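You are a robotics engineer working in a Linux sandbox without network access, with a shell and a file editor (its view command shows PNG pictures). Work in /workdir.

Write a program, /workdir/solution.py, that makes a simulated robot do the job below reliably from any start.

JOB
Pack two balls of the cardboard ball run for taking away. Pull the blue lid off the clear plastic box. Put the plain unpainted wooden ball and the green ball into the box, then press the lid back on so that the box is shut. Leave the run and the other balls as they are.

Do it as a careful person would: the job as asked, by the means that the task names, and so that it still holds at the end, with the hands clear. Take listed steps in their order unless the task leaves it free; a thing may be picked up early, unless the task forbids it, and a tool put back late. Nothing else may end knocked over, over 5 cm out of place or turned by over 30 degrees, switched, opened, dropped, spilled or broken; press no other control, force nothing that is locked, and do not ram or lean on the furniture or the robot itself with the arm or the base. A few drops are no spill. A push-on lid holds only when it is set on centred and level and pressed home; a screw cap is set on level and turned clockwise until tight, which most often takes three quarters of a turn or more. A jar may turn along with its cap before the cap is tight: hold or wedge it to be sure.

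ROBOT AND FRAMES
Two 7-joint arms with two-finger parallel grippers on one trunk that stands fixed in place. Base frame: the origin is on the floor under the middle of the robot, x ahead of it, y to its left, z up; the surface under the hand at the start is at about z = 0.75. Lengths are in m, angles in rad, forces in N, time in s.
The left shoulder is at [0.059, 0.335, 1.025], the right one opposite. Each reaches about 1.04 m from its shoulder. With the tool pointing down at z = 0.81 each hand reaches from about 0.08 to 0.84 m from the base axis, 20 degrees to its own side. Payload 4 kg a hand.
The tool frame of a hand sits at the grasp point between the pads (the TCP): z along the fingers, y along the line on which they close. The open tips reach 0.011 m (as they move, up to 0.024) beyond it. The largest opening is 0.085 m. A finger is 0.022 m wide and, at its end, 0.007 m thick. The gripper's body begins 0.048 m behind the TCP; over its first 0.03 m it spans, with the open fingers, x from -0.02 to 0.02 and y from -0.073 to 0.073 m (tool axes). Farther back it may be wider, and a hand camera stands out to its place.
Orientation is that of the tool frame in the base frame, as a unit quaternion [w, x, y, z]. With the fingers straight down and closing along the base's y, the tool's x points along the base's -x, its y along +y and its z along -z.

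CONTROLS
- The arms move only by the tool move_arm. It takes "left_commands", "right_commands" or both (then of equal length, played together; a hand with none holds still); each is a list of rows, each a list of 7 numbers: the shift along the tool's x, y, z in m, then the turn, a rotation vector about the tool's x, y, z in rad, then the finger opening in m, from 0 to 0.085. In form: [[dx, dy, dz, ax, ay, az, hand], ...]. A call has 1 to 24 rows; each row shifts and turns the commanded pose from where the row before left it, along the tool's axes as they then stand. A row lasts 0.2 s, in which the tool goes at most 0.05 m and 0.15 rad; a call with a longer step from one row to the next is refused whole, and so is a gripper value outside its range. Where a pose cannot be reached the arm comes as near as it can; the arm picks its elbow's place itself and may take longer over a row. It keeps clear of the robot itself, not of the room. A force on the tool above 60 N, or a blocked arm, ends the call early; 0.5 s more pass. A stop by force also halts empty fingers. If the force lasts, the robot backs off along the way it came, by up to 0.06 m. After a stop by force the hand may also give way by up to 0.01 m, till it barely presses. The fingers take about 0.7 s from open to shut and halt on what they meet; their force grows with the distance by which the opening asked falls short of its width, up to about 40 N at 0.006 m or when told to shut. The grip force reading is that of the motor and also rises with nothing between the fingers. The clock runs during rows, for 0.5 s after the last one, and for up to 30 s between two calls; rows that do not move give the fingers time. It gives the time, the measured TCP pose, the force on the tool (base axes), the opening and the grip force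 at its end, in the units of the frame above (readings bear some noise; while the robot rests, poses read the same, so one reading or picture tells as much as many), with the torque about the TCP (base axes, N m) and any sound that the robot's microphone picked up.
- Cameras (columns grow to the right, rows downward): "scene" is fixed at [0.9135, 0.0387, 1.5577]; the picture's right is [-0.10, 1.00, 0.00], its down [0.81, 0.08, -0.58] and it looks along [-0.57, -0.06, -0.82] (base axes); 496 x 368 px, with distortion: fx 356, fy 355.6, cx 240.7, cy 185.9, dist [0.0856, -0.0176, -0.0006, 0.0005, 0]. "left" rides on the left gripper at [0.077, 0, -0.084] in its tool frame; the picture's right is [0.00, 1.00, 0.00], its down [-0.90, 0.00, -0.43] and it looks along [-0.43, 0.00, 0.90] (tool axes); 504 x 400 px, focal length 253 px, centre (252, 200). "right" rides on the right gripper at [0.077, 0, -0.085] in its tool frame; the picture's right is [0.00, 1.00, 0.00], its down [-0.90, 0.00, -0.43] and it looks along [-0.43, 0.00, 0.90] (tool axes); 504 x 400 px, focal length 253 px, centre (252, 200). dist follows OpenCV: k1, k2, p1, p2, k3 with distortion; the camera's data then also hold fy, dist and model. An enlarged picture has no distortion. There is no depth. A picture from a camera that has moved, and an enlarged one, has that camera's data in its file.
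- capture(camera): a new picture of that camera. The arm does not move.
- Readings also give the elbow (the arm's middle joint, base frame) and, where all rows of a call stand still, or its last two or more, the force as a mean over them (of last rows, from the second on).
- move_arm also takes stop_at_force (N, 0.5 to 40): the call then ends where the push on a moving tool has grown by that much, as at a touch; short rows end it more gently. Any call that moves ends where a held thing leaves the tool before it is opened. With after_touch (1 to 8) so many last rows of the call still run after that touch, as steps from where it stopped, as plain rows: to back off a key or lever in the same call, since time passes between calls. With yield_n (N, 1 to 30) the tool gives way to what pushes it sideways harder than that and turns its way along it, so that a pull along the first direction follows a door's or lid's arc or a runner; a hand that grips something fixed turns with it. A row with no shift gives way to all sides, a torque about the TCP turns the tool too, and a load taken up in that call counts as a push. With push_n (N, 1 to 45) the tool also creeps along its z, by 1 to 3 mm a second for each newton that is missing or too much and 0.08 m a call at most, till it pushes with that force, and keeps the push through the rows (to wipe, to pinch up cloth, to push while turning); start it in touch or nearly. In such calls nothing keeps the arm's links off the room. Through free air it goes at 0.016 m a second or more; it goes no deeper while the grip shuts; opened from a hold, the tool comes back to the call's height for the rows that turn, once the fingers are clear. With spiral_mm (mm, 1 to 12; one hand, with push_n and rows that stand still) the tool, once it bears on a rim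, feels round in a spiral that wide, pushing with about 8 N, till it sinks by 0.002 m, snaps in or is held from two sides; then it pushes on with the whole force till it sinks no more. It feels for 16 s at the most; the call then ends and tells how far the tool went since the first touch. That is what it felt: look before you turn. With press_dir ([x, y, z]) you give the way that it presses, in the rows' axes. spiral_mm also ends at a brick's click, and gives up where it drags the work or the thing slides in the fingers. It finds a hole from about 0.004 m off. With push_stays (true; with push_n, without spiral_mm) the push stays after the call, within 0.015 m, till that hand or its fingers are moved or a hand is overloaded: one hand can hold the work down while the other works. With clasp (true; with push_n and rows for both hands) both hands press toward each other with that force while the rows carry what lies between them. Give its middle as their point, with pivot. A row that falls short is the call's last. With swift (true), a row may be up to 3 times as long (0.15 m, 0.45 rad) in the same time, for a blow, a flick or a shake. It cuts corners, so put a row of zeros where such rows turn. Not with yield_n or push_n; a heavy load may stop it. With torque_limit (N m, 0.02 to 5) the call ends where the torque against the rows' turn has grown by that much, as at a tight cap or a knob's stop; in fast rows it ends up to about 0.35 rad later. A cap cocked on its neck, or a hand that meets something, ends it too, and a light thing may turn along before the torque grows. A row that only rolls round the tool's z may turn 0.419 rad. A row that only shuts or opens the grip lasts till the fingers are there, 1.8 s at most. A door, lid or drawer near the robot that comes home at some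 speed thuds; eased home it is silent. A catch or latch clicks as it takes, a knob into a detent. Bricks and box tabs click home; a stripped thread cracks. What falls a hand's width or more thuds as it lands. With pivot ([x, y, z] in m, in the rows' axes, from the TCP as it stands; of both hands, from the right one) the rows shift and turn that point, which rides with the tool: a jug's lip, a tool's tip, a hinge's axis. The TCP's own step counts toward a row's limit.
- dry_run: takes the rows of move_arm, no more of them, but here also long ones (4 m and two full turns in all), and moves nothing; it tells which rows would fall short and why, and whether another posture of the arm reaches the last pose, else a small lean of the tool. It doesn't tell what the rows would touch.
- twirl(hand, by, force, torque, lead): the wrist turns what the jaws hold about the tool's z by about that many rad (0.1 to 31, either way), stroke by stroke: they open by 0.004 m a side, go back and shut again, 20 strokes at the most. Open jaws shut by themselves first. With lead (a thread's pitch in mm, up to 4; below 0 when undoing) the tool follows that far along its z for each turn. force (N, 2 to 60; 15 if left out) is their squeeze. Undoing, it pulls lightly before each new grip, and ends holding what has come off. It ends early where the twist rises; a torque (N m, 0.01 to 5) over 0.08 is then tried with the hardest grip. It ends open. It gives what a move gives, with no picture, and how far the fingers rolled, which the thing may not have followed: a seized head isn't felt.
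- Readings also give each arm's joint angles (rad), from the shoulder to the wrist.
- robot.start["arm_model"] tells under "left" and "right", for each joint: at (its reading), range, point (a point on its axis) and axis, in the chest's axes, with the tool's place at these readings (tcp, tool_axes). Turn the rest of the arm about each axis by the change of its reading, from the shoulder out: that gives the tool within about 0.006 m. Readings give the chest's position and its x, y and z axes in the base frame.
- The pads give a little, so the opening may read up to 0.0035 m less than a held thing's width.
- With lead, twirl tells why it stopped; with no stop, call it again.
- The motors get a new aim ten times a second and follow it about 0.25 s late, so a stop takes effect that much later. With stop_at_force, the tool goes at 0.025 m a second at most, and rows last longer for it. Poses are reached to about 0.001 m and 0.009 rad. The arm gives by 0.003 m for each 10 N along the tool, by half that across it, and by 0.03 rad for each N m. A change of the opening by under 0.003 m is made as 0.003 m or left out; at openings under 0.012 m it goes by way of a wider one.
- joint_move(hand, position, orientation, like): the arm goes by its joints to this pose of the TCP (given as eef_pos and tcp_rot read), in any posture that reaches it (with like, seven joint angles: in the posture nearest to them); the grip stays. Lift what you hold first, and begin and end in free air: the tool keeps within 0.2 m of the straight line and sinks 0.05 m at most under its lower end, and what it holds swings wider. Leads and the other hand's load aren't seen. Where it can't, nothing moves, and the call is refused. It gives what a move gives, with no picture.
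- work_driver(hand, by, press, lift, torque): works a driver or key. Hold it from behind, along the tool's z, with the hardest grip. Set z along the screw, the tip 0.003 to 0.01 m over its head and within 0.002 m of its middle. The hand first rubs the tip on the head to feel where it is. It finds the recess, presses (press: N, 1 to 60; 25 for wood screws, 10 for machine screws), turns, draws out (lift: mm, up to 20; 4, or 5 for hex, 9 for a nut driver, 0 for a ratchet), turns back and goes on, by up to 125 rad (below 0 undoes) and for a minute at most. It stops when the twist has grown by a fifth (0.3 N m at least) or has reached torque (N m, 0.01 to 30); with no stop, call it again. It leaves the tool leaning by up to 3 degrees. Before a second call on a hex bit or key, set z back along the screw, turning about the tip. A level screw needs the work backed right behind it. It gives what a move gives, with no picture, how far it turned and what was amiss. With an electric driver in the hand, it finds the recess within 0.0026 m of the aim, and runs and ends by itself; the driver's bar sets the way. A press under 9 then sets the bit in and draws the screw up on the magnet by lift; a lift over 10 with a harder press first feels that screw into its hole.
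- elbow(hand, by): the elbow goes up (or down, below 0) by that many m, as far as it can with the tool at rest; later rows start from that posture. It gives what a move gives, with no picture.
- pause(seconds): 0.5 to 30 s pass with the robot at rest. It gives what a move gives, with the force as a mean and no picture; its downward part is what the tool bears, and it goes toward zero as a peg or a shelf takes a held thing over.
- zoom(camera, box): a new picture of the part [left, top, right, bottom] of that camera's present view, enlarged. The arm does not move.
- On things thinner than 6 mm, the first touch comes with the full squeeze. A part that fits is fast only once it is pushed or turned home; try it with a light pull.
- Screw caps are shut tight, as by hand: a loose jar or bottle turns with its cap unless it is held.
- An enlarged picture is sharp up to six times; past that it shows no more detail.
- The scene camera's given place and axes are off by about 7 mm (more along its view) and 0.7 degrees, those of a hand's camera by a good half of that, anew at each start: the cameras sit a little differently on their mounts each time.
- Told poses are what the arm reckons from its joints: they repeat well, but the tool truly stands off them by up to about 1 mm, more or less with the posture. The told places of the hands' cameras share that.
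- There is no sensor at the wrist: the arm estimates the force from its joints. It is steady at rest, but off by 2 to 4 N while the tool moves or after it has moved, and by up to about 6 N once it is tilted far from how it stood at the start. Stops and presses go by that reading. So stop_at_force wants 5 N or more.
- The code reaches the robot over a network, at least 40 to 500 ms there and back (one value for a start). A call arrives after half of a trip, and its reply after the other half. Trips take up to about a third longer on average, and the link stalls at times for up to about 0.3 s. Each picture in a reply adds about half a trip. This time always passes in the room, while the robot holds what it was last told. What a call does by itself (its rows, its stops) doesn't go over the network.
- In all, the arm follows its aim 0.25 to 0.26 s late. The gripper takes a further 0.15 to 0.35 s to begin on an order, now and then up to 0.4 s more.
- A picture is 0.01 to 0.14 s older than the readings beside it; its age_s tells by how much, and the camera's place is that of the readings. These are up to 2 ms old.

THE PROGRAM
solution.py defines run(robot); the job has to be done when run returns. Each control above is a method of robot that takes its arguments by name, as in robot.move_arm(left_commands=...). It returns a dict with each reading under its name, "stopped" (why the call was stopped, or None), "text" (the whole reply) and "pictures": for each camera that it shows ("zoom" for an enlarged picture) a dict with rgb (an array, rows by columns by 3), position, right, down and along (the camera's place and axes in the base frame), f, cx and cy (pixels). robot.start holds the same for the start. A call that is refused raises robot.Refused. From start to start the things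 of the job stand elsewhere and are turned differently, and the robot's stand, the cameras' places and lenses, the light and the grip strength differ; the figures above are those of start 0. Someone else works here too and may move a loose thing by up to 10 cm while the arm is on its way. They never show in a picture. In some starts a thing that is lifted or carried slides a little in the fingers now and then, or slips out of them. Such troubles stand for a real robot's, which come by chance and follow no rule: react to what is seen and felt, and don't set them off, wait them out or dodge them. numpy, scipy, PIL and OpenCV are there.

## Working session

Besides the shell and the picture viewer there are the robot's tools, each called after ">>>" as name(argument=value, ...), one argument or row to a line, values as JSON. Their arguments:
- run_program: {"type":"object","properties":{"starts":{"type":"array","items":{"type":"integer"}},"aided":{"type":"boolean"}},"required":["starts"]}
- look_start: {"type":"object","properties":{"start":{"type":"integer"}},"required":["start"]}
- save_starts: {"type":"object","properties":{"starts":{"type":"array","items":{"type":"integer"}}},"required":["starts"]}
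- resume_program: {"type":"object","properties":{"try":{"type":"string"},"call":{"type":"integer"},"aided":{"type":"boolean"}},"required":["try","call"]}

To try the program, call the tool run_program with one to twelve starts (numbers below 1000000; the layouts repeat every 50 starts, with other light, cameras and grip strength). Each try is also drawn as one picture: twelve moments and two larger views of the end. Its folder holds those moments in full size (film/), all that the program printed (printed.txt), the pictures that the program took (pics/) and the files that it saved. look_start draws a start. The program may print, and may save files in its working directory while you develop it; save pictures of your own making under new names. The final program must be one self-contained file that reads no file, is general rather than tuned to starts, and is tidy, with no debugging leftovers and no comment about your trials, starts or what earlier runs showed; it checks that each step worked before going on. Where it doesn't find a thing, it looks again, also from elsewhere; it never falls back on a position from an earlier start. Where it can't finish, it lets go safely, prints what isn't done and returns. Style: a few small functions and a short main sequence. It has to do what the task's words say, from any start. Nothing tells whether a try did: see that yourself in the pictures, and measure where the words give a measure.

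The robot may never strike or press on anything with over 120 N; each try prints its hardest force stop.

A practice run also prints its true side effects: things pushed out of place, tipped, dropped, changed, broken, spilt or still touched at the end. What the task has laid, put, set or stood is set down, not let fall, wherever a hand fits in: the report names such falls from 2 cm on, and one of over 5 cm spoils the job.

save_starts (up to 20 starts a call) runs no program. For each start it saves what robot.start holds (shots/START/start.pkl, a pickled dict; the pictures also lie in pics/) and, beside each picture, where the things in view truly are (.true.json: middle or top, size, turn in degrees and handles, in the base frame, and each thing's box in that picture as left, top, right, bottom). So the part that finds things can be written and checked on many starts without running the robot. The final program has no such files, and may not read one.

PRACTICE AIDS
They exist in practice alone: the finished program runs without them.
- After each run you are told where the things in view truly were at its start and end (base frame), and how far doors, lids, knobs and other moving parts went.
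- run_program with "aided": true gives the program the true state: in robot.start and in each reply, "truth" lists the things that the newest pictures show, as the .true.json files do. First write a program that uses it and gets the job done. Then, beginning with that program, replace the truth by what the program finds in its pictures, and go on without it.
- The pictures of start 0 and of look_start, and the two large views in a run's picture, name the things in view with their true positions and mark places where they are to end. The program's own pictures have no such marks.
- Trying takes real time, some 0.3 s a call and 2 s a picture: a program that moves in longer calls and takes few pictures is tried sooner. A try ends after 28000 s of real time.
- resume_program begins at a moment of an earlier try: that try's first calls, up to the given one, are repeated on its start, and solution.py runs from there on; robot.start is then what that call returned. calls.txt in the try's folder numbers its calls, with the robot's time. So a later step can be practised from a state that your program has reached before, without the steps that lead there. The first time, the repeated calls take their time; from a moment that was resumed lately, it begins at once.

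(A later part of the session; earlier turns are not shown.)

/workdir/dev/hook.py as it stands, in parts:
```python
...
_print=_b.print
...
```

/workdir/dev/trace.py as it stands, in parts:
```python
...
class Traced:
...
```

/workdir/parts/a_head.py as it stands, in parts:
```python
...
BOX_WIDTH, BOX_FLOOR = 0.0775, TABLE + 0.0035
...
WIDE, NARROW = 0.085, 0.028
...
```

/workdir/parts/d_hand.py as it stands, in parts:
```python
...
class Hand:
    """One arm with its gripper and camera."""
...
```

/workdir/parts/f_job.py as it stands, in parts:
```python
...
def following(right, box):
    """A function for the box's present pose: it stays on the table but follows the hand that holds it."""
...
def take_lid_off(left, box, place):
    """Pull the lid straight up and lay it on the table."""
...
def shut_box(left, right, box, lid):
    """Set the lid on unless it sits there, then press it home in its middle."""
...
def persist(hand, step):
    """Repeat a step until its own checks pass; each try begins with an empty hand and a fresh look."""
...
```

```bash
cd /workdir; cat parts/f_job.py; cat dev/build.sh; cat dev/e17.py; cat dev/drop.py
```

```text
# ---------------------------------------------------------------- opening the box

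def holding_pose(lid, back=0.0, up=0.0):
    """The right hand round the box's end, below the lid, its camera looking along the lid."""
    axes = pointing_down(lid[5]) @ Rotation.from_rotvec([0, np.radians(70), 0]).as_matrix()
    return at_height(on_lid(lid, [-0.052 - back, 0, 0]), TABLE + 0.022 + up), axes


def following(right, box):
    """A function for the box's present pose: it stays on the table but follows the hand that holds it."""
    arm, turn = (box[:3] - right.position) @ right.axes, box[5] - bearing(right.axes[:, 1])

    def present():
        right.settle()
        return np.r_[(right.position + right.axes @ arm)[:2], box[2:5], turn + bearing(right.axes[:, 1])]

    return present


def hold_box(right):
    """Take the box by one end. The pose of its lid when shut stands for the box from then on."""
    lid = search(right, HOME["right"] * [1, 0, 1], lambda view: see_lid(view, np.pi / 3), "the box")
    lid[2:5] = SHUT_TOP, 0, 0
    lid, _ = calibrate(right, [over_lid(lid), holding_pose(lid, 0.09, 0.07)], lid[5])
    right.ease(*holding_pose(lid, 0.065, 0.005))
    now, _, support = fit_lid([right.look()], lid, LYING)
    if support < 0.4 or misalignment(now, lid) > 0.01:
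        raise Trouble("the box has moved")
    right.move(*holding_pose(now, 0.055), within=0.001)
    right.ease(*holding_pose(now))
    right.grip(BOX_WIDTH, "the box")
    box = watch_lid(right, now)
    if box is None or misalignment(box, now) > 0.01:
        raise Trouble("the box sits badly in the hand")
    return following(right, box)


def choose_lid_place(left, box):
    """Look at the box from two sides and pick a bare patch of table next to it."""
    second = on_lid(box, [0.03, 0.043, 0.13]), pointing_down(box[5] + np.pi)
    _, views = calibrate(left, [over_lid(box), second], box[5])
    places = [np.r_[at_height(on_lid(box, [along, across, 0]), LYING_TOP), 0, 0, box[5]]
              for along, across in ((0.18, 0.11), (0.19, 0), (0.04, 0.125), (0.08, -0.125))]
    grid = np.stack(np.meshgrid(*[np.linspace(-h, h, 40) for h in LID_HALF + 0.01], TABLE - LYING_TOP), -1)
    return min(places, key=lambda place: max(clutter(views, on_lid(place, grid[:, :, 0])), 0.005))


def rim_spot(lid, box):
    """Where to pinch the lid's raised rim, and the camera's side there, both in the lid's axes.

    That is the high side of a lid that leans sideways. Any other is taken where it is borne
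    from below: over its far flap on the table, or at a long side over the box.
    """
    end, side = LID_HALF - RIM_WIDTH / 2
    along = np.clip((box[:3] - lid[:3]) @ lid_axes(lid)[:, 0] / 2, -0.04, 0.04) + 0.003
    if abs(lid[3]) > ASKEW:
        return [along, np.sign(lid[3]) * side], np.pi
    if on_lid(lid, [end, 0, 0])[2] < LYING_TOP + 0.015 or beside(box, lid[:3]) > 0.03:
        return [end, 0], np.pi / 2
    return min([along, side], [along, -side],
               key=lambda spot: max(beside(box, on_lid(lid, [*spot, 0])), 0)), np.pi


def pinch_lid(left, box, lid):
    """Pinch the lid's rim and give the lid's pose in the fingers, which right it if it leans sideways."""
    spot, side = rim_spot(lid, box)
    righting = np.clip(lid[3], -0.45, 0.45) if abs(lid[3]) > ASKEW else 0
    held = lid - [0, 0, 0, righting, 0, 0]
    inner_foot = [spot[0], spot[1] - np.sign(righting) * RIM_WIDTH / 2, -RIM_HEIGHT]
    held[:3] += on_lid(lid, inner_foot) - on_lid(held, inner_foot)
    position, axes = on_lid(held, [*spot, TIP - RIM_HEIGHT]), lid_axes(held) @ pointing_down(side)
    left.opening = NARROW
    left.travel(position - 0.012 * axes[:, 2], axes, within=0.001)
    left.feel(position + (0.001 if righting else 0.003) * axes[:, 2], axes)
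    left.grip(RIM_WIDTH, "the lid's rim")
    return held


def carrying(left, lid):
    """For the lid as it is held now: a function from a pose of the lid to that of the tool."""
    arm, axes = (left.position - lid[:3]) @ lid_axes(lid), lid_axes(lid).T @ left.axes
    return lambda goal: (on_lid(goal, arm), lid_axes(goal) @ axes)


def raised(lid):
    """The lid moved straight up until its flaps clear the box."""
    return np.r_[at_height(lid, SHUT_TOP + 0.038 + np.abs(lid[3:5]) @ LID_HALF[::-1]), lid[3:]]


def past_end(box):
    """The lid leaves and meets the box lengthwise, because over a long side it would turn over if it fell."""
    return raised(shifted(box, along=0.19))


def take_lid_off(left, box, place):
    """Pull the lid straight up and lay it on the table."""
    lid = pinch_lid(left, box, find_lid(left, box, box))
    carry = carrying(left, lid)
    left.move(*carry(raised(lid)), step=0.005, within=0.005)
    left.ease(*carry(past_end(box)), within=0.006)
    left.move(*carry(raised(place)), step=0.025, within=0.006)
    left.ease(*carry(shifted(place, up=0.012)))
    left.feel(*carry(shifted(place, up=-0.006)))
    left.release()
    lid = find_lid(left, box, place)
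    if lid[2] > LYING_TOP + 0.008 or beside(box, lid[:3]) < 0.03:
        raise Trouble("the lid does not lie on the table")
    return lid


# ---------------------------------------------------------------- packing the balls

def in_box(ball, box):
    return beside(box, ball) < -BALL and ball[2] < BOX_FLOOR + 3 * BALL


def camera_side(ball, box):
    """The hand's turn for a ball: an easy one for the wrist that keeps the fingers off the box."""
    def crowding(side):
        fingers = ball + np.outer([-0.055, 0.055], pointing_down(side)[:, 1])
        return max(0.01 - beside(box, fingers).min(), 0)

    return min(bearing(LEFT_SHOULDER - ball) % (2 * np.pi) + np.radians(np.arange(10, 190, 15)), key=crowding)


def take_ball(left, box, name, ball):
    """Measure the ball from close by, take it and lift it."""
    left.opening = 0.034
    for _ in range(4):
        side = camera_side(ball, box)
        axes = reaching(ball + 0.03 * UP, side)
        hover = ball - 0.095 * axes[:, 2]
        left.travel(hover, reaching(hover, side))
        expected, ball = ball, find_ball(left, box, name)
        if np.linalg.norm(ball - expected) < 0.02 and np.linalg.norm(hover - left.position) < 0.02:
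            break
    else:
        raise Trouble(f"the {name} does not keep its place")
    left.ease(ball - 0.04 * axes[:, 2], axes, within=0.001)
    if left.feel(ball - 0.011 * axes[:, 2], axes):
        if (ball - left.position) @ axes[:, 2] > TIP:
            raise Trouble(f"the fingers do not get round the {name}")
        left.move(left.position + 0.0015 * UP, axes)
    left.grip(2 * BALL, "the " + name)
    left.move(hover, reaching(hover, side), step=0.015)


def pack_ball(left, box, name, packed):
    """Set the ball down in the box, clear of those packed before; give its place there."""
    ball = find_ball(left, box, name)
    if in_box(ball, box):
        return ball
    take_ball(left, box, name, ball)
    spot = max(on_lid(box, [[0.028, 0, 0], [-0.012, 0, 0]]),
               key=lambda spot: sum(np.linalg.norm((spot - other)[:2]) for other in packed))
    axes = pointing_down(box[5] + np.pi / 2)
    left.move(at_height(spot, SHUT_TOP + 0.055), axes, step=0.025)
    left.ease(at_height(spot, BOX_FLOOR + TIP + 0.012), axes)
    left.feel(at_height(spot, BOX_FLOOR + TIP - 0.008), axes)
    left.jaws(NARROW)
    left.rise(CLEAR)
    ball = find_ball(left, box, name)
    if not in_box(ball, box):
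        raise Trouble(f"the {name} is not in the box")
    return ball


# ---------------------------------------------------------------- shutting the box

def sits_on(lid, box):
    return lid is not None and misalignment(lid, box) < 0.002 and abs(lid[2] - box[2]) < 0.0025


def steer_lid(left, right, carry, goal, within):
    """Bring the held lid to a pose over the box, correcting by what the holding hand sees of it."""
    for _ in range(5):
        left.feel(*carry(goal), step=0.002)
        lid = watch_lid(right, goal)
        if lid is None:
            break
        carry = carrying(left, lid)
        if misalignment(lid, goal) < within:
            break
    return carry


def set_lid_on(left, right, box, lid):
    """Fetch the lid and lower it over the box's edge, centred and level."""
    lid = pinch_lid(left, box, find_lid(left, box, lid))
    carry = carrying(left, lid)
    left.ease(*carry(raised(lid)))
    if beside(box, lid[:3]) > 0:
        left.move(*carry(past_end(box)), step=0.025, within=0.006)
    left.ease(*carry(raised(shifted(box, along=0.01))))
    carry = steer_lid(left, right, carry, shifted(box, along=0.01, up=0.026), within=0.003)
    left.ease(*carry(shifted(box, up=0.027)), within=0.001)
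    for _ in range(5):
        carry = steer_lid(left, right, carry, shifted(box, up=0.014), within=0.0008)
        if not left.feel(*carry(shifted(box, up=0.003)), step=0.002):
            break
    left.release()


def unlatch_lid(left, box):
    """Free a lid that has caught before it was home, and leave it resting on the box."""
    pinch_lid(left, box, box)
    seat, axes = left.position, left.axes
    left.move(seat + 0.01 * UP, axes, step=0.004)
    left.sounds = ""
    left.feel(seat + 0.003 * UP, axes, step=0.001)
    left.release()


def shut_box(left, right, box, lid):
    """Set the lid on unless it sits there, then press it home in its middle."""
    if "snap" in left.sounds:
        unlatch_lid(left, box)
    before = watch_lid(right, box)
    if not sits_on(before, box):
        set_lid_on(left, right, box, lid if before is None else box)
        before = watch_lid(right, box)
    if not sits_on(before, box):
        raise Trouble("the lid does not sit level on the box")
    axes, panel = pointing_down(box[5] + np.pi / 2), on_lid(box, [0.003, 0, TIP - RIM_HEIGHT])
    left.opening = 0.0
    left.travel(panel + 0.006 * UP, axes)
    left.feel(panel - 0.005 * UP, axes, force=5, step=0.0005)
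    left.play([np.zeros(6)] * 10, push_n=25)
    left.rise(CLEAR)
    after = watch_lid(right, box)
    home = max(box[2], before[2] - LID_TRAVEL if "snap" in left.sounds else 0)
    if not sits_on(after, box) or after[2] > home + LID_TRAVEL / 2:
        raise Trouble("the lid has not gone home")


# ---------------------------------------------------------------- the job

def persist(hand, step):
    """Repeat a step until its own checks pass; each try begins with an empty hand and a fresh look."""
    for attempt in range(TRIES):
        try:
            if attempt:
                hand.let_go()
            return step()
        except Trouble as trouble:
            print(f"Try {attempt + 1}: {trouble}.")
    raise Trouble(f"a step failed {TRIES} times")


def run(robot):
    left, right = Hand(robot, "left"), Hand(robot, "right")
    undone = ["pull the lid off", *(f"put the {name} in" for name in BALL_COLOURS), "press the lid on"]
    try:
        left.go_home()
        right.go_home()
        box = persist(right, lambda: hold_box(right))
        place = persist(left, lambda: choose_lid_place(left, box()))
        lid = persist(left, lambda: take_lid_off(left, box(), place))
        undone.pop(0)
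        packed = []
        for name in BALL_COLOURS:
            packed.append(persist(left, lambda: pack_ball(left, box(), name, packed)))
            undone.pop(0)
        persist(left, lambda: shut_box(left, right, box(), lid))
        print("Both balls are in the box and it is shut.")
    except (Trouble, robot.Refused) as trouble:
        print(f"Stopped: {trouble}. Not done: {', '.join(undone)}.")
    for withdraw in (left.let_go, right.release, lambda: left.rise(HIGH)):
        with suppress(Trouble, robot.Refused):
            withdraw()
#!/bin/bash
cd /workdir
if [ "$1" = final ]; then cat parts/[a-f]_*.py > solution.py; else cat parts/[a-f]_*.py dev/trace.py dev/hook.py $2 > solution.py; fi
python3 -m py_compile solution.py && (python3 -m pyflakes solution.py 2>/dev/null; wc -l solution.py)

_drop={'at':None}
_play=Hand.play
def _play2(self,rows,**o):
    if self.side=='left' and self.load and _drop['at'] is not None:
        for k,r in enumerate(rows[:20]):
            _drop['at']-=np.linalg.norm(r[:3])
            if _drop['at']<0:
                _drop['at']=None
                cmd=[[*map(float,r),float(self.opening if i<k-1 else self.load+0.016)] for i,r in enumerate(rows[:k+2])]
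                rep=self.robot.move_arm(left_commands=cmd,**o)
                tprint('DROP at',rep['left_eef_pos'])
                return _play(self,[np.zeros(6)])
    return _play(self,rows,**o)
Hand.play=_play2
def run(robot):
    robot=Traced(robot)
    rng=np.random.default_rng(int(abs(robot.start['left_eef_pos'][0]*1e4+robot.start['right_eef_pos'][1]*1e7)))
    left, right = Hand(robot, "left"), Hand(robot, "right")
    left.go_home(); right.go_home()
    box = persist(right, lambda: hold_box(right))
    place = persist(left, lambda: choose_lid_place(left, box()))
    lid = persist(left, lambda: take_lid_off(left, box(), place))
    globals()['print']=tprint
    try:
        name='wooden ball'
        home=find_ball(left,box(),name)
        for k in range(7):
            _drop['at']=rng.uniform(0.02,0.40); tprint('CYCLE',_drop['at'])
            ball=persist(left, lambda: pack_ball(left, box(), name, []))
            _print('cycle',k,'ok'); _drop['at']=None
            b=box()
            axes=pointing_down(b[5]+np.pi/2)
            left.opening=0.030; left.travel(ball+0.05*UP,axes,within=0.001); left.feel(ball+0.012*UP,axes); left.grip(2*BALL,'x'); left.rise(CLEAR)
            side=camera_side(home,b); axes=reaching(home+0.03*UP,side); hover=home-0.095*axes[:,2]
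            left.move(hover,reaching(hover,side)); left.ease(home-0.025*axes[:,2],axes,within=0.001); left.feel(home-0.011*axes[:,2],axes); left.jaws(0.034); left.move(hover,reaching(hover,side))
    except Trouble as t:
        _print('FAILED',t)

_drop={'at':None}
_play=Hand.play
def _play2(self,rows,**o):
    if self.side=='left' and self.load and _drop['at'] is not None:
        for k,r in enumerate(rows[:20]):
            _drop['at']-=np.linalg.norm(r[:3])
            if _drop['at']<0:
                _drop['at']=None
                cmd=[[*map(float,r),float(self.opening if i<k-1 else self.load+0.016)] for i,r in enumerate(rows[:k+2])]
                rep=self.robot.move_arm(left_commands=cmd,**o)
                tprint('DROP at',rep['left_eef_pos'])
                return _play(self,[np.zeros(6)])
    return _play(self,rows,**o)
Hand.play=_play2
```

```bash
cd /workdir; cat dev/e16.py; cat dev/trace.py dev/hook.py; cat dev/dsum.py; cat dev/sum.py; sed -n 1,200p runs/035_start26/trace.txt | cut -c1-220 | head -120
```

```text
_drop={'at':None}
_play=Hand.play
def _play2(self,rows,**o):
    if self.side=='left' and self.load and _drop['at'] is not None:
        for k,r in enumerate(rows[:20]):
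            _drop['at']-=np.linalg.norm(r[:3])
            if _drop['at']<0:
                _drop['at']=None
                cmd=[[*map(float,r),float(self.opening if i<k-1 else self.load+0.007)] for i,r in enumerate(rows[:k+2])]
                rep=self.robot.move_arm(left_commands=cmd,**o)
                tprint('DROP at',rep['left_eef_pos'])
                return _play(self,[np.zeros(6)])
    return _play(self,rows,**o)
Hand.play=_play2
def run(robot):
    robot=Traced(robot)
    rng=np.random.default_rng(int(abs(robot.start['left_eef_pos'][0]*1e4+robot.start['right_eef_pos'][1]*1e7)))
    left, right = Hand(robot, "left"), Hand(robot, "right")
    left.go_home(); right.go_home()
    box = persist(hold_box, right)
    place = persist(choose_lid_place, left, box)
    globals()['print']=tprint
    try:
        for k in range(5):
            _drop['at']=rng.uniform(0.03,0.36); tprint('CYCLE off',_drop['at'])
            lid = persist(take_lid_off, left, box, place)
            left.sounds=''
            _drop['at']=rng.uniform(0.05,0.40); tprint('CYCLE on',_drop['at'])
            persist(shut_box, left, right, box, lid)
            _print('cycle',k,'ok')
    except Trouble as t:
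        _print('FAILED',t)
# ---- development tracing
import json as _json, os as _os
class Traced:
    def __init__(s, robot):
        s._r = robot; s.start = robot.start; s.Refused = robot.Refused; s.truth = {}; s.n = 0
        s._note(robot.start)
    def _note(s, r):
        for t in r.get('truth') or []:
            if t['name'] in ('stock box', 'lid', 'green ball', 'wooden ball'):
                old = s.truth.get(t['name'])
                if old is None or np.abs(np.subtract(old['centre'], t['centre'])).max() > 0.0015 or old['tilt'] != t['tilt'] and 'ball' not in t['name']:
                    print('      TRUE', t['name'], t['centre'], t['yaw'], t['tilt'])
                s.truth[t['name']] = t
    def __getattr__(s, name):
        f = getattr(s._r, name)
        def call(**kw):
            r = f(**kw); s.n += 1
            if name in ('move_arm', 'joint_move'):
                h = 'left' if 'left_commands' in kw or kw.get('hand') == 'left' else 'right'
                opt = {k: v for k, v in kw.items() if not k.endswith('commands')}
                extra = [l for l in r['text'].splitlines() if not l.startswith(('left', 'right', 'chest', 'time_s', 'stopped in'))]
                print(f"  #{s.n} t={r['time_s']:.1f} {h[0]} {np.round(r[h+'_eef_pos'],4).tolist()} F={np.round(r[h+'_ft_force']).astype(int).tolist()} w={r[h+'_grip_width']:.4f} {opt or ''} {(r['stopped'] or '')[11:90]} {extra or ''}"+(f" J={np.round(r[h+'_joint angles'],2).tolist()}" if name=='joint_move' or np.abs(np.array(r[h+'_joint angles'])[[0,2,4,6]]).max()>2.95 else ''))
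            if name in ('capture', 'zoom'):
                s._note(r)
                for k, p in r['pictures'].items():
                    print(f"  #{s.n} PIC {kw['camera']} {k}")
                    _os.makedirs('data', exist_ok=True)
                    np.savez_compressed(f'data/{s.n:03d}_{kw["camera"]}_{k}.npz', truth=_json.dumps([t for t in r.get('truth') or [] if 'key' not in t['name']]), **{a: b for a, b in p.items() if b is not None})
            return r
        return call

# ---- development hooks
import builtins as _b, sys as _sys
_log=open('trace.txt','w')
_print=_b.print
def tprint(*a): _print(*a,file=_log,flush=True)
def print(*a):
    tprint(*a)
    if a and not str(a[0]).startswith('  '): _print(*a)
np.set_printoptions(suppress=True,precision=4,linewidth=170)
def _spy(name,show):
    f=globals()[name]
    def g(*a,**k):
        r=f(*a,**k); tprint('    '+name,show(r,*a)); return r
    g.__name__=name; globals()[name]=g
_spy('fit_ball',lambda r,v,c,n:f'{n} {r[0]} {r[1]:.2f}')
_spy('fit_lid',lambda r,*a:f'{r[0]} {r[2]:.2f}'+(f' mount {r[1]}' if len(a)>3 else ''))
_spy('clutter',lambda r,*a:r)
_spy('misalignment',lambda r,p,o:f'{r:.4f} {(p-o)*1000}')
for _n in ('hold_box','choose_lid_place','take_lid_off','pack_ball','set_lid_on','shut_box'): _spy(_n,lambda r,*a:f'DONE {r}')
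_run=run
def run(robot): _run(Traced(robot))
import sys,re
for d in sys.argv[1:]:
    print('==',d)
    t=open(d+'/trace.txt').read().splitlines(); want=False
    for l in t:
        if l.startswith('DROP'): want=True
        if want and re.search('TRUE (lid|.*ball)',l): print('   ',l.strip()); want=False
        if not l.startswith(' '): print(l[:110])
import sys,glob,re,json,numpy as np
for d in sys.argv[1:]:
    t=open(d+'/trace.txt').read().splitlines()
    sc={'w':[],'g':[]}
    for l in t:
        m=re.match(r'\s+fit_ball (\w).* ([\d.]+)$',l)
        if m: sc[m[1]].append(m[2][1:])
    print(d,'W',*sc['w'],'G',*sc['g'])
    for l in t:
        if not l.startswith(' ') or ' J=' in l or 'fell short' in l or 'heard' in l: print('   ',re.sub(r"F=\[.*?\] |\{.*?\}",'',l.strip())[:150])
    mis=[l for l in t if 'misalignment' in l]
    if mis: print('   last',mis[-1].strip()[:100],'| n mis',len(mis))
  #1 t=2.9 l [0.4301, 0.2499, 1.1004] F=[0, 3, -2] w=0.0850 {'hand': 'left', 'position': [0.43, 0.25, 1.1], 'orientation': [0, 0, 1, 0], 'like': [-0.2, 0.35, -0.8, 1.4, 0.25, 1.5, 2.5]}   J=[-0.42, 0.24, -0.81, 1.49, 0.1
  #2 t=5.7 r [0.4303, -0.2198, 1.1004] F=[-1, 2, -2] w=0.0850 {'hand': 'right', 'position': [0.43, -0.22, 1.1], 'orientation': [0, 0, 1, 0], 'like': [-0.2, 0.35, -0.8, 1.4, 0.25, 1.5, 2.5]}   J=[-0.34, 0.26, -0.82, 1.47,
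  #4 PIC right right
    fit_lid [ 0.4489 -0.1473  0.8174  0.005  -0.0213  1.5743] 0.98
    fit_lid [ 0.4489 -0.1473  0.8173  0.0042 -0.022   1.5745] 0.98
    fit_lid [ 0.4487 -0.1469  0.8181  0.     -0.      1.5692] 0.98
  #5 t=9.7 r [0.4732, -0.1274, 0.9469] F=[1, 0, -2] w=0.0850   
  #7 PIC right right
  #8 t=15.2 r [0.4485, -0.2888, 0.8993] F=[0, 2, -2] w=0.0850   
  #9 t=18.3 r [0.4485, -0.2892, 0.842] F=[2, 2, -3] w=0.0850 {'stop_at_force': 10}  
  #11 PIC right right
    fit_lid [ 0.4508 -0.1497  0.8177  0.      0.      1.5678] 0.74 mount [-0.0019  0.0013  0.001   0.0008 -0.001  -0.    ]
  #12 t=23.4 r [0.4503, -0.2667, 0.7773] F=[3, 2, -2] w=0.0850 {'stop_at_force': 10}  
  #14 PIC right right
    fit_lid [ 0.4509 -0.1498  0.8177 -0.     -0.      1.5662] 0.69
    misalignment 0.0001 [ 0.0534 -0.0768 -0.     -0.     -0.     -1.5079]
  #15 t=25.9 r [0.4504, -0.2567, 0.7719] F=[3, 1, -1] w=0.0850   
  #16 t=28.8 r [0.4505, -0.2014, 0.7718] F=[3, 2, -2] w=0.0850 {'stop_at_force': 10}  
  #17 t=30.1 r [0.4505, -0.2016, 0.7719] F=[2, 2, -2] w=0.0772   
  #19 PIC right right
    fit_lid [ 0.4508 -0.1497  0.8176 -0.0006 -0.0005  1.5691] 0.70
    misalignment 0.0002 [-0.0294  0.0303 -0.0677 -0.6077 -0.5471  2.8425]
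    hold_box DONE <function following.<locals>.present at 0x7f0dfbb16fc0>
  #21 t=36.3 l [0.4763, -0.1296, 0.9478] F=[0, 3, -2] w=0.0850   
  #23 PIC left left
  #24 t=41.2 l [0.4074, -0.1203, 0.9476] F=[0, 2, -1] w=0.0850   
  #26 PIC left left
    fit_lid [ 0.4502 -0.1507  0.8177 -0.      0.      1.5698] 0.85 mount [ 0.0016  0.004   0.0005 -0.0033  0.0008  0.0001]
    clutter 0.00625
    clutter 0.035625
    clutter 0.0
    clutter 0.064375
    choose_lid_place DONE [ 0.3259 -0.1095  0.7765  0.      0.      1.5691]
  #28 t=47.6 l [0.4761, -0.1291, 0.9477] F=[0, 2, -2] w=0.0850   
  #30 PIC left left
    fit_lid [ 0.4499 -0.1497  0.8175 -0.0114  0.0283  1.5611] 0.88
    fit_lid [ 0.4499 -0.1497  0.8175 -0.0116  0.0283  1.5611] 0.88
    fit_lid [ 0.45   -0.1508  0.818   0.      0.      1.567 ] 0.87
  #31 t=52.7 l [0.4077, -0.1477, 0.9001] F=[1, 2, 0] w=0.0277   
  #32 t=55.7 l [0.4075, -0.1461, 0.8495] F=[0, 3, 0] w=0.0277 {'stop_at_force': 10}  
  #33 t=56.6 l [0.4076, -0.1474, 0.851] F=[0, 2, -1] w=0.0277   
  #34 t=57.5 l [0.4069, -0.1467, 0.8494] F=[0, 2, -1] w=0.0277   
  #35 t=58.4 l [0.4066, -0.1474, 0.8499] F=[0, 3, 0] w=0.0277   
  #36 t=60.1 l [0.4075, -0.1477, 0.8372] F=[0, 3, 4] w=0.0277 {'stop_at_force': 6}  
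  #37 t=61.4 l [0.4078, -0.1472, 0.8379] F=[1, 3, 4] w=0.0121   
  #38 t=63.7 l [0.4073, -0.1466, 0.8725] F=[0, 2, -2] w=0.0121   ['heard: pop']
  #39 t=64.8 l [0.4079, -0.1324, 0.8731] F=[0, 0, -1] w=0.0000 {'stop_at_force': 10} row 4 (left hand): the held thing left the tool; the commanded pose is now the  
Try 1: the left hand lost what it held.
  #40 t=66.1 l [0.4079, -0.1324, 0.8733] F=[1, 0, -1] w=0.0281   
  #41 t=67.8 l [0.408, -0.1324, 0.943] F=[2, 3, -1] w=0.0281   
  #43 t=72.5 l [0.4756, -0.1296, 0.9471] F=[1, 2, -3] w=0.0281   
  #45 PIC left left
    fit_lid [ 0.4708 -0.1407  0.8289  0.2495  0.1193  1.6223] 0.98
  #46 t=77.5 l [0.4377, -0.1383, 0.8999] F=[2, 1, -3] w=0.0281   
  #47 t=79.4 l [0.4363, -0.1373, 0.8695] F=[1, 2, -2] w=0.0281 {'stop_at_force': 10}  
  #48 t=80.3 l [0.4371, -0.1379, 0.8711] F=[-1, 2, -2] w=0.0281   
  #49 t=81.2 l [0.4369, -0.138, 0.8694] F=[0, 2, -2] w=0.0281   
  #50 t=82.9 l [0.4332, -0.1393, 0.8564] F=[1, 2, -2] w=0.0281 {'stop_at_force': 6}  
  #51 t=84.2 l [0.4334, -0.1394, 0.8566] F=[-1, 0, -1] w=0.0000   
Try 2: the left hand did not get hold of the lid's rim.
  #52 t=85.7 l [0.4338, -0.1398, 0.8581] F=[-1, 1, 1] w=0.0281   
  #53 t=87.3 l [0.4507, -0.1304, 0.9245] F=[0, 3, -2] w=0.0281   
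  #55 t=92.2 l [0.4763, -0.1297, 0.9463] F=[0, 1, -1] w=0.0281   
  #57 PIC left left
  #58 t=95.8 l [0.6302, -0.0497, 1.0098] F=[1, 2, 0] w=0.0850   
  #60 PIC left left
  #61 t=99.2 l [0.4813, 0.0006, 1.0111] F=[4, 3, 1] w=0.0850   
  #63 PIC left left
  #64 t=102.4 l [0.3496, -0.0491, 1.0097] F=[1, 1, -3] w=0.0850   
  #66 PIC left left
  #67 t=106.3 l [0.3699, 0.2001, 1.0105] F=[0, 2, -2] w=0.0850   
  #69 PIC left left
  #70 t=110.3 l [0.6319, 0.1805, 1.0098] F=[1, 2, -2] w=0.0850   
  #72 PIC left left
  #73 t=114.5 l [0.6905, -0.1002, 1.0096] F=[3, 2, 2] w=0.0850   
  #75 PIC left left
  #76 t=118.1 l [0.551, -0.2487, 1.0101] F=[3, 4, 0] w=0.0850   
  #78 PIC left left
    fit_lid [ 0.5311 -0.1369  0.7825  0.6993 -0.0226  1.7046] 0.47
  #79 t=121.7 l [0.5482, -0.1137, 0.9117] F=[0, 0, 0] w=0.0850   
  #81 PIC left left
    fit_lid [ 0.529  -0.1358  0.7957  0.7413 -0.0129  1.7001] 0.76
  #82 t=125.4 l [0.5414, -0.118, 0.9088] F=[0, 2, -1] w=0.0285   
  #83 t=126.3 l [0.5414, -0.1179, 0.9087] F=[-1, 2, 0] w=0.0285   
  #84 t=127.2 l [0.5409, -0.1183, 0.9092] F=[0, 3, -2] w=0.0285   
  #85 t=128.2 l [0.5394, -0.1176, 0.9091] F=[-2, 3, -1] w=0.0285   
Try 3: the left hand did not get to [ 0.519 -0.136  0.9  ].
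  #87 t=131.4 l [0.476, -0.1293, 0.9474] F=[1, 4, -1] w=0.0285   
  #89 PIC left left
  #90 t=135.1 l [0.6309, -0.0506, 1.0089] F=[0, 4, -1] w=0.0850   
  #92 PIC left left
  #93 t=138.5 l [0.4811, -0.0001, 1.0097] F=[-2, 2, -1] w=0.0850   
  #95 PIC left left
  #96 t=141.8 l [0.3512, -0.0501, 1.0103] F=[-1, 2, 0] w=0.0850   
  #98 PIC left left
  #99 t=145.8 l [0.3698, 0.2007, 1.0101] F=[0, 3, 0] w=0.0850   
  #101 PIC left left
  #102 t=149.8 l [0.6313, 0.1805, 1.0115] F=[0, 2, -1] w=0.0850   
  #104 PIC left left
  #105 t=154.0 l [0.6923, -0.0991, 1.0088] F=[2, 2, 1] w=0.0850   
  #107 PIC left left
  #108 t=157.6 l [0.5523, -0.2501, 1.0104] F=[2, 3, 1] w=0.0850   
  #110 PIC left left
    fit_lid [ 0.5361 -0.1346  0.7824  0.6597 -0.0213  1.6948] 0.52
  #111 t=161.1 l [0.5527, -0.1123, 0.9116] F=[1, 4, 0] w=0.0850   
  #113 PIC left left
    fit_lid [ 0.5333 -0.1335  0.7948  0.7033 -0.0061  1.6887] 0.81
  #114 t=164.3 l [0.5489, -0.0832, 0.9064] F=[0, 3, -2] w=0.0277   
  #115 t=165.2 l [0.5485, -0.0833, 0.906] F=[0, 3, -2] w=0.0277   
  #116 t=166.1 l [0.5485, -0.0833, 0.9061] F=[0, 3, -2] w=0.0277   
  #117 t=167.0 l [0.5485, -0.0833, 0.9061] F=[0, 3, -2] w=0.0277   
Try 4: the left hand did not get to [ 0.545 -0.053  0.9  ].
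  #119 t=170.0 l [0.4764, -0.129, 0.9469] F=[2, 3, -1] w=0.0277   
  #121 PIC left left
  #122 t=173.6 l [0.6307, -0.0498, 1.0087] F=[1, 1, -2] w=0.0846   
  #124 PIC left left
  #125 t=177.0 l [0.4814, 0.0013, 1.01] F=[0, 3, -1] w=0.0846   
  #127 PIC left left
    fit_lid [ 0.533  -0.13    0.7984  0.7059 -0.002   1.6855] 0.68
  #128 t=180.5 l [0.5492, -0.1081, 0.9287] F=[2, 3, 1] w=0.0846   
```

```bash
cd /workdir; cat > dev/e18.py <<'EOF'
def run(robot):
    robot=Traced(robot)
    left, right = Hand(robot, "left"), Hand(robot, "right")
    left.mount=np.array([0.0016,0.004,0.0005,-0.0033,0.0008,0.0001]); right.mount=np.array([-0.0019,0.0013,0.001,0.0008,-0.001,0])
    left.opening=NARROW; right.opening=BOX_WIDTH-0.02; right.load=right.width
    box=following(right,np.array([0.4508,-0.1497,0.8176,-0.0006,-0.0005,1.5691]))
    place=np.array([0.3259,-0.1095,0.7765,0,0,1.5691])
    try:
        lid = persist(left, lambda: take_lid_off(left, box(), place))
        persist(left, lambda: shut_box(left, right, box(), lid))
        _print('ok')
    except Trouble as t:
        _print('FAILED',t)
EOF
dev/build.sh dev dev/e18.py; sed -n 38,56p runs/035_start26/calls.txt | cut -c1-150
```

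```text
846 solution.py
38 63.7 s move_arm
39 64.8 s move_arm
40 66.1 s move_arm
41 67.8 s move_arm
42 68.9 s pause
43 72.5 s move_arm
44 73.7 s pause
45 73.8 s capture
46 77.5 s move_arm
47 79.4 s move_arm
48 80.3 s move_arm
49 81.2 s move_arm
50 82.9 s move_arm
51 84.2 s move_arm
52 85.7 s move_arm
53 87.3 s move_arm
54 88.7 s pause
55 92.2 s move_arm
56 93.4 s pause
```

>>> resume_program(
  try="035_start26",
  call=41,
  aided=true,
)

```text
start 26: the program ran to its end; ended at 177 s after 60 calls; force stops 0; side effects: stock box is still touched; picture: runs/036_start26/film.png
truly, at the start (base frame, m): stock box middle [0.45, -0.15, 0.78], turned -90.0 degrees; wooden ball middle [0.724, -0.043, 0.778], turned -90.0 degrees; green ball middle [0.545, -0.056, 0.759], turned 139.0 degrees; lid middle [0.45, -0.15, 0.809], turned -90.0 degrees; left arrow key middle [0.661, 0.203, 0.854], slid to -0.0 (shut 0.0, open 0.002); up arrow key middle [0.673, 0.186, 0.854], slid to -0.0 (shut 0.0, open 0.002); carrying handle middle [0.627, 0.192, 0.793], turned to 0.0 degrees (shut 0.0, open 90.0); down arrow key middle [0.684, 0.169, 0.854], slid to -0.0 (shut 0.0, open 0.002); alt key middle [0.589, 0.306, 0.854], slid to -0.0 (shut 0.0, open 0.002); right arrow key middle [0.696, 0.152, 0.854], slid to -0.0 (shut 0.0, open 0.002); fn key middle [0.577, 0.323, 0.854], slid to -0.0 (shut 0.0, open 0.002); comma key middle [0.671, 0.228, 0.854], slid to -0.0 (shut 0.0, open 0.002); full stop key middle [0.68, 0.215, 0.854], slid to -0.0 (shut 0.0, open 0.002); slash key middle [0.69, 0.201, 0.854], slid to -0.0 (shut 0.0, open 0.002); ctrl key middle [0.565, 0.34, 0.854], slid to -0.0 (shut 0.0, open 0.002); right shift key middle [0.708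, 0.175, 0.854], slid to -0.0 (shut 0.0, open 0.002)
truly, at the end (base frame, m): stock box middle [0.45, -0.15, 0.78], turned -90.0 degrees; wooden ball middle [0.724, -0.043, 0.778], turned -90.0 degrees; green ball middle [0.545, -0.056, 0.759], turned 139.0 degrees; lid middle [0.45, -0.15, 0.809], turned -90.0 degrees; craft stick middle [0.495, -0.55, 0.751], turned -78.0 degrees; cardboard ball run middle [0.807, -0.269, 0.855], turned -90.0 degrees; carrying handle middle [0.627, 0.192, 0.793], turned to 0.0 degrees (shut 0.0, open 90.0)
truly, parts that move: left arrow key slides from 0 (shut) to 2 (open) mm: -0 at the start, -0 to -0 on the way, -0 at the end; up arrow key slides from 0 (shut) to 2 (open) mm: -0 at the start, -0 to -0 on the way, -0 at the end; carrying handle turns from 0 (shut) to 90 (open) degrees: 0 at the start, 0 to 0 on the way, 0 at the end; down arrow key slides from 0 (shut) to 2 (open) mm: -0 at the start, -0 to -0 on the way, -0 at the end; alt key slides from 0 (shut) to 2 (open) mm: -0 at the start, -0 to -0 on the way, -0 at the end; right arrow key slides from 0 (shut) to 2 (open) mm: -0 at the start, -0 to -0 on the way, -0 at the end; fn key slides from 0 (shut) to 2 (open) mm: -0 at the start, -0 to -0 on the way, -0 at the end; comma key slides from 0 (shut) to 2 (open) mm: -0 at the start, -0 to -0 on the way, -0 at the end
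ok
```

>>> resume_program(
  try="035_start26",
  call=53,
  aided=true,
)

```text
start 26: the program ran to its end; ended at 236 s after 86 calls; force stops 0; side effects: stock box is still touched; picture: runs/037_start26/film.png
truly, at the start (base frame, m): stock box middle [0.45, -0.15, 0.78], turned -90.0 degrees; wooden ball middle [0.724, -0.043, 0.778], turned -90.0 degrees; green ball middle [0.545, -0.056, 0.759], turned 139.0 degrees; lid middle [0.45, -0.15, 0.809], turned -90.0 degrees; left arrow key middle [0.661, 0.203, 0.854], slid to -0.0 (shut 0.0, open 0.002); up arrow key middle [0.673, 0.186, 0.854], slid to -0.0 (shut 0.0, open 0.002); carrying handle middle [0.627, 0.192, 0.793], turned to 0.0 degrees (shut 0.0, open 90.0); down arrow key middle [0.684, 0.169, 0.854], slid to -0.0 (shut 0.0, open 0.002); alt key middle [0.589, 0.306, 0.854], slid to -0.0 (shut 0.0, open 0.002); right arrow key middle [0.696, 0.152, 0.854], slid to -0.0 (shut 0.0, open 0.002); fn key middle [0.577, 0.323, 0.854], slid to -0.0 (shut 0.0, open 0.002); comma key middle [0.671, 0.228, 0.854], slid to -0.0 (shut 0.0, open 0.002); full stop key middle [0.68, 0.215, 0.854], slid to -0.0 (shut 0.0, open 0.002); slash key middle [0.69, 0.201, 0.854], slid to -0.0 (shut 0.0, open 0.002); ctrl key middle [0.565, 0.34, 0.854], slid to -0.0 (shut 0.0, open 0.002); right shift key middle [0.708, 0.175, 0.854], slid to -0.0 (shut 0.0, open 0.002)
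truly, at the end (base frame, m): stock box middle [0.45, -0.15, 0.78], turned -90.0 degrees; wooden ball middle [0.724, -0.043, 0.778], turned -90.0 degrees; green ball middle [0.545, -0.056, 0.759], turned 139.0 degrees; lid middle [0.45, -0.15, 0.809], turned -90.0 degrees; craft stick middle [0.495, -0.55, 0.751], turned -78.0 degrees; cardboard ball run middle [0.807, -0.269, 0.855], turned -90.0 degrees; carrying handle middle [0.627, 0.192, 0.793], turned to 0.0 degrees (shut 0.0, open 90.0)
truly, parts that move: left arrow key slides from 0 (shut) to 2 (open) mm: -0 at the start, -0 to -0 on the way, -0 at the end; up arrow key slides from 0 (shut) to 2 (open) mm: -0 at the start, -0 to -0 on the way, -0 at the end; carrying handle turns from 0 (shut) to 90 (open) degrees: 0 at the start, 0 to 0 on the way, 0 at the end; down arrow key slides from 0 (shut) to 2 (open) mm: -0 at the start, -0 to -0 on the way, -0 at the end; alt key slides from 0 (shut) to 2 (open) mm: -0 at the start, -0 to -0 on the way, -0 at the end; right arrow key slides from 0 (shut) to 2 (open) mm: -0 at the start, -0 to -0 on the way, -0 at the end; fn key slides from 0 (shut) to 2 (open) mm: -0 at the start, -0 to -0 on the way, -0 at the end; comma key slides from 0 (shut) to 2 (open) mm: -0 at the start, -0 to -0 on the way, -0 at the end
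Try 1: the left hand lost what it held.
ok
```

```bash
cd /workdir; cut -c1-200 runs/036_start26/trace.txt | head -30; echo ======; cut -c1-200 runs/037_start26/trace.txt | head -90
```

```text
      TRUE stock box [0.45, -0.15, 0.78] -90.0 0
      TRUE wooden ball [0.724, -0.043, 0.778] -90.0 61
      TRUE green ball [0.545, -0.056, 0.759] 139.0 0
      TRUE lid [0.468, -0.141, 0.821] -87.0 15
  #2 t=72.5 l [0.4757, -0.1298, 0.9474] F=[1, 2, -3] w=0.0281   
  #4 PIC left left
    fit_lid [ 0.4707 -0.1408  0.829   0.2501  0.1204  1.6219] 0.99
    fit_lid [ 0.4707 -0.1408  0.829   0.2506  0.1205  1.6219] 0.99
    fit_lid [ 0.4587 -0.1426  0.816  -0.6661  0.1143  1.6261] 0.65
  #5 t=77.7 l [0.4282, -0.138, 0.9] F=[2, 1, -2] w=0.0281   
  #6 t=79.8 l [0.4272, -0.1383, 0.8684] F=[0, 2, -1] w=0.0281 {'stop_at_force': 10}  
  #7 t=80.7 l [0.4271, -0.1383, 0.8712] F=[1, 1, -2] w=0.0281   
  #8 t=81.5 l [0.4288, -0.1381, 0.8696] F=[0, 1, -1] w=0.0281   
  #9 t=82.4 l [0.4275, -0.1385, 0.8706] F=[1, 2, -1] w=0.0281   
  #10 t=84.1 l [0.4274, -0.139, 0.8566] F=[-1, 3, 0] w=0.0281 {'stop_at_force': 6}  
  #11 t=85.4 l [0.4275, -0.139, 0.8569] F=[-1, 3, 0] w=0.0129   
  #12 t=87.3 l [0.4276, -0.1397, 0.8844] F=[2, 4, -2] w=0.0129   
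  #13 t=92.8 l [0.4156, -0.0222, 0.8788] F=[1, 2, 0] w=0.0129 {'stop_at_force': 10}  
  #14 t=96.3 l [0.4089, 0.0404, 0.8751] F=[2, 2, -1] w=0.0129 {'stop_at_force': 10}  
  #15 t=98.6 l [0.2832, -0.1085, 0.874] F=[0, 2, -3] w=0.0129   
  #16 t=102.1 l [0.2814, -0.1093, 0.8079] F=[0, 3, 3] w=0.0125 {'stop_at_force': 10}  
  #17 t=104.3 l [0.2825, -0.109, 0.7971] F=[-2, 1, 0] w=0.0121 {'stop_at_force': 6} row 7 (left hand): the force on the tool changed by as much as was asked; the c 
  #18 t=105.7 l [0.2822, -0.1085, 0.7966] F=[-1, 3, 0] w=0.0281   
  #19 t=107.4 l [0.2824, -0.1079, 0.8667] F=[2, 2, -2] w=0.0281   
  #20 t=108.5 l [0.2819, -0.1079, 0.8992] F=[2, 2, -4] w=0.0281   
  #21 t=112.0 l [0.3512, -0.0896, 0.9071] F=[-1, 4, 0] w=0.0281   
      TRUE lid [0.331, -0.108, 0.768] -89.0 0
  #23 PIC left left
    fit_lid [ 0.331  -0.1088  0.7768  0.0083  0.0009  1.5803] 1.00
    fit_lid [ 0.331  -0.1088  0.7768  0.0084  0.0009  1.5803] 1.00
======
      TRUE stock box [0.45, -0.15, 0.78] -90.0 0
      TRUE wooden ball [0.724, -0.043, 0.778] -90.0 61
      TRUE green ball [0.545, -0.056, 0.759] 139.0 0
      TRUE lid [0.518, -0.137, 0.791] -83.0 46
  #2 t=92.2 l [0.4755, -0.1307, 0.947] F=[0, 2, -2] w=0.0281   
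      TRUE lid [0.519, -0.137, 0.79] -82.0 45
  #4 PIC left left
    fit_lid [ 0.5032 -0.1476  0.8105  0.7878 -0.1652  1.5207] 0.18
    fit_lid [ 0.497  -0.1426  0.801  -1.699  -0.2123  1.7963] 0.32
  #5 t=95.9 l [0.6308, -0.0481, 1.009] F=[1, 2, 0] w=0.0850   
  #7 PIC left left
    fit_lid [ 0.5263 -0.1371  0.8027  0.76   -0.0604  1.7039] 0.40
    fit_lid [ 0.5354 -0.1401  0.7967  0.6505 -0.1389  1.6129] 0.07
  #8 t=99.3 l [0.5422, -0.1138, 0.9321] F=[2, 4, -1] w=0.0850   
      TRUE lid [0.52, -0.137, 0.79] -83.0 44
  #10 PIC left left
    fit_lid [ 0.5262 -0.1367  0.7965  0.7696  0.0011  1.7005] 0.81
    fit_lid [ 0.5262 -0.1367  0.7965  0.7698  0.0008  1.7004] 0.80
    fit_lid [ 0.5027 -0.1349  0.7835 -1.1126 -0.1093  1.7148] 0.59
  #11 t=104.7 l [0.5019, -0.1384, 0.9005] F=[0, 2, -2] w=0.0277   
  #12 t=107.4 l [0.5027, -0.1384, 0.8539] F=[1, 1, -2] w=0.0277 {'stop_at_force': 10}  
  #13 t=108.3 l [0.503, -0.138, 0.8556] F=[-1, 2, -1] w=0.0277   
  #14 t=109.2 l [0.5027, -0.1388, 0.8564] F=[1, 1, 0] w=0.0277   
  #15 t=110.1 l [0.5021, -0.1379, 0.8543] F=[-1, 0, -1] w=0.0277   
  #16 t=111.0 l [0.5029, -0.1382, 0.8556] F=[1, 2, -1] w=0.0277   
  #17 t=112.6 l [0.4987, -0.1392, 0.8431] F=[0, 2, -1] w=0.0277 {'stop_at_force': 6}  
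  #18 t=114.0 l [0.4991, -0.139, 0.8433] F=[2, 2, -1] w=0.0137   
  #19 t=117.0 l [0.4979, -0.1388, 0.9026] F=[-1, 2, -2] w=0.0137   
  #20 t=122.7 l [0.4457, -0.0338, 0.887] F=[0, 2, -2] w=0.0137 {'stop_at_force': 10}  
  #21 t=126.8 l [0.4088, 0.0412, 0.8753] F=[1, 3, -1] w=0.0137 {'stop_at_force': 10}  
  #22 t=129.1 l [0.2833, -0.1087, 0.875] F=[1, 2, -1] w=0.0129   
  #23 t=132.8 l [0.2823, -0.1079, 0.8083] F=[0, 2, -1] w=0.0125 {'stop_at_force': 10}  
  #24 t=134.7 l [0.2835, -0.1076, 0.7991] F=[0, 3, -1] w=0.0121 {'stop_at_force': 6} row 6 (left hand): the force on the tool changed by as much as was asked; the c 
  #25 t=135.9 l [0.2834, -0.1079, 0.799] F=[0, 3, -1] w=0.0281   
  #26 t=137.6 l [0.2842, -0.1078, 0.8691] F=[1, 0, -2] w=0.0281   
  #27 t=138.7 l [0.2833, -0.1073, 0.8998] F=[-1, 2, -2] w=0.0281   
  #28 t=142.2 l [0.3517, -0.0898, 0.9069] F=[-1, 3, 0] w=0.0281   
      TRUE lid [0.326, -0.107, 0.768] -90.0 0
  #30 PIC left left
    fit_lid [ 0.3254 -0.1078  0.7772  0.0083 -0.0041  1.5727] 1.00
    fit_lid [ 0.3254 -0.1078  0.7772  0.0083 -0.0041  1.5727] 1.00
    fit_lid [ 0.3254 -0.1078  0.7772  0.0097 -0.0041  1.5727] 1.00
    fit_lid [ 0.3253 -0.1078  0.7772  0.007  -0.0041  1.5726] 1.00
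    fit_lid [ 0.3253 -0.1077  0.777   0.     -0.      1.5719] 1.00
    take_lid_off DONE [ 0.3253 -0.1077  0.777   0.     -0.      1.5719]
  #33 PIC right right
    fit_lid [ 0.4573 -0.1405  0.82    0.0616  0.3404  1.3536] 0.06
  #34 t=147.7 l [0.3502, -0.0875, 0.9066] F=[0, 3, 0] w=0.0281   
  #36 PIC left left
    fit_lid [ 0.3257 -0.1074  0.7769  0.0103  0.0026  1.5727] 1.00
    fit_lid [ 0.3257 -0.1074  0.7769  0.0103  0.0026  1.5727] 1.00
    fit_lid [ 0.3257 -0.1074  0.7769  0.0117  0.0025  1.5727] 1.00
    fit_lid [ 0.3257 -0.1074  0.7768  0.0093  0.0027  1.5727] 1.00
    fit_lid [ 0.3255 -0.1075  0.7768  0.      0.      1.5729] 1.00
  #37 t=150.8 l [0.3251, -0.0284, 0.9005] F=[1, 2, -1] w=0.0281   
  #38 t=155.3 l [0.3242, -0.0291, 0.8088] F=[1, 0, 0] w=0.0281 {'stop_at_force': 10}  
  #39 t=156.1 l [0.3261, -0.0291, 0.8091] F=[0, 1, -1] w=0.0281   
  #40 t=158.2 l [0.3253, -0.0282, 0.7968] F=[0, 3, -2] w=0.0281 {'stop_at_force': 6} row 6 (left hand): the force on the tool changed by as much as was asked; the c 
  #41 t=159.5 l [0.3252, -0.0285, 0.7971] F=[-1, 2, 0] w=0.0121   
  #42 t=163.4 l [0.3254, -0.028, 0.8758] F=[2, 4, 0] w=0.0020 {'stop_at_force': 10}  
Try 1: the left hand lost what it held.
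  #43 t=164.9 l [0.3255, -0.0278, 0.8746] F=[2, 4, 0] w=0.0281   
  #44 t=166.6 l [0.3257, -0.028, 0.9457] F=[1, 4, 0] w=0.0281   
      TRUE lid [0.31, -0.113, 0.768] -95.0 0
  #47 PIC right right
    fit_lid [ 0.452  -0.1452  0.8155 -0.1369 -0.0825  1.5093] 0.09
  #48 t=170.8 l [0.3496, -0.0885, 0.9063] F=[0, 1, -1] w=0.0281   
  #50 PIC left left
    fit_lid [ 0.3099 -0.1139  0.777   0.0088 -0.0029  1.4863] 1.00
    fit_lid [ 0.3099 -0.1139  0.777   0.0088 -0.003   1.4863] 1.00
    fit_lid [ 0.3099 -0.1139  0.777   0.0097 -0.0032  1.4863] 1.00
    fit_lid [ 0.3099 -0.1139  0.777   0.0082 -0.0029  1.4863] 1.00
    fit_lid [ 0.3098 -0.1138  0.7768  0.     -0.      1.486 ] 1.00
  #51 t=173.9 l [0.3157, -0.0349, 0.9002] F=[0, 1, -1] w=0.0281   
  #52 t=178.3 l [0.3157, -0.0347, 0.8081] F=[2, 2, 0] w=0.0281 {'stop_at_force': 10}  
  #53 t=179.3 l [0.3173, -0.0353, 0.8094] F=[0, 2, 0] w=0.0281   
  #54 t=181.5 l [0.3163, -0.036, 0.7965] F=[1, 4, 1] w=0.0281 {'stop_at_force': 6} row 6 (left hand): the force on the tool changed by as much as was asked; the c 
  #55 t=182.9 l [0.3173, -0.0355, 0.7972] F=[2, 3, 1] w=0.0121   
  #56 t=186.8 l [0.3167, -0.0355, 0.8752] F=[-1, 4, -2] w=0.0121 {'stop_at_force': 10}  
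  #57 t=189.3 l [0.4506, 0.1191, 0.8746] F=[1, 1, -2] w=0.0121   
  #58 t=194.8 l [0.4516, 0.0018, 0.8751] F=[-1, 2, -1] w=0.0121 {'stop_at_force': 10}  
  #59 t=198.1 l [0.4518, -0.0624, 0.8765] F=[1, 3, -2] w=0.0121 {'stop_at_force': 10}  
  #60 t=200.3 l [0.4514, -0.0603, 0.8638] F=[1, 4, -2] w=0.0121 {'stop_at_force': 6}  
      TRUE lid [0.451, -0.139, 0.832] -90.0 2
  #62 PIC right right
    fit_lid [ 0.4515 -0.1385  0.8404 -0.0046 -0.0384  1.568 ] 0.64
    misalignment 0.0032 [  0.7816   1.0451  -3.2162  -4.0389 -37.9473  -2.2879]
  #63 t=202.7 l [0.4505, -0.0603, 0.8642] F=[0, 2, -1] w=0.0121 {'stop_at_force': 6}  
      TRUE lid [0.45, -0.14, 0.835] -90.0 0
  #65 PIC right right
```

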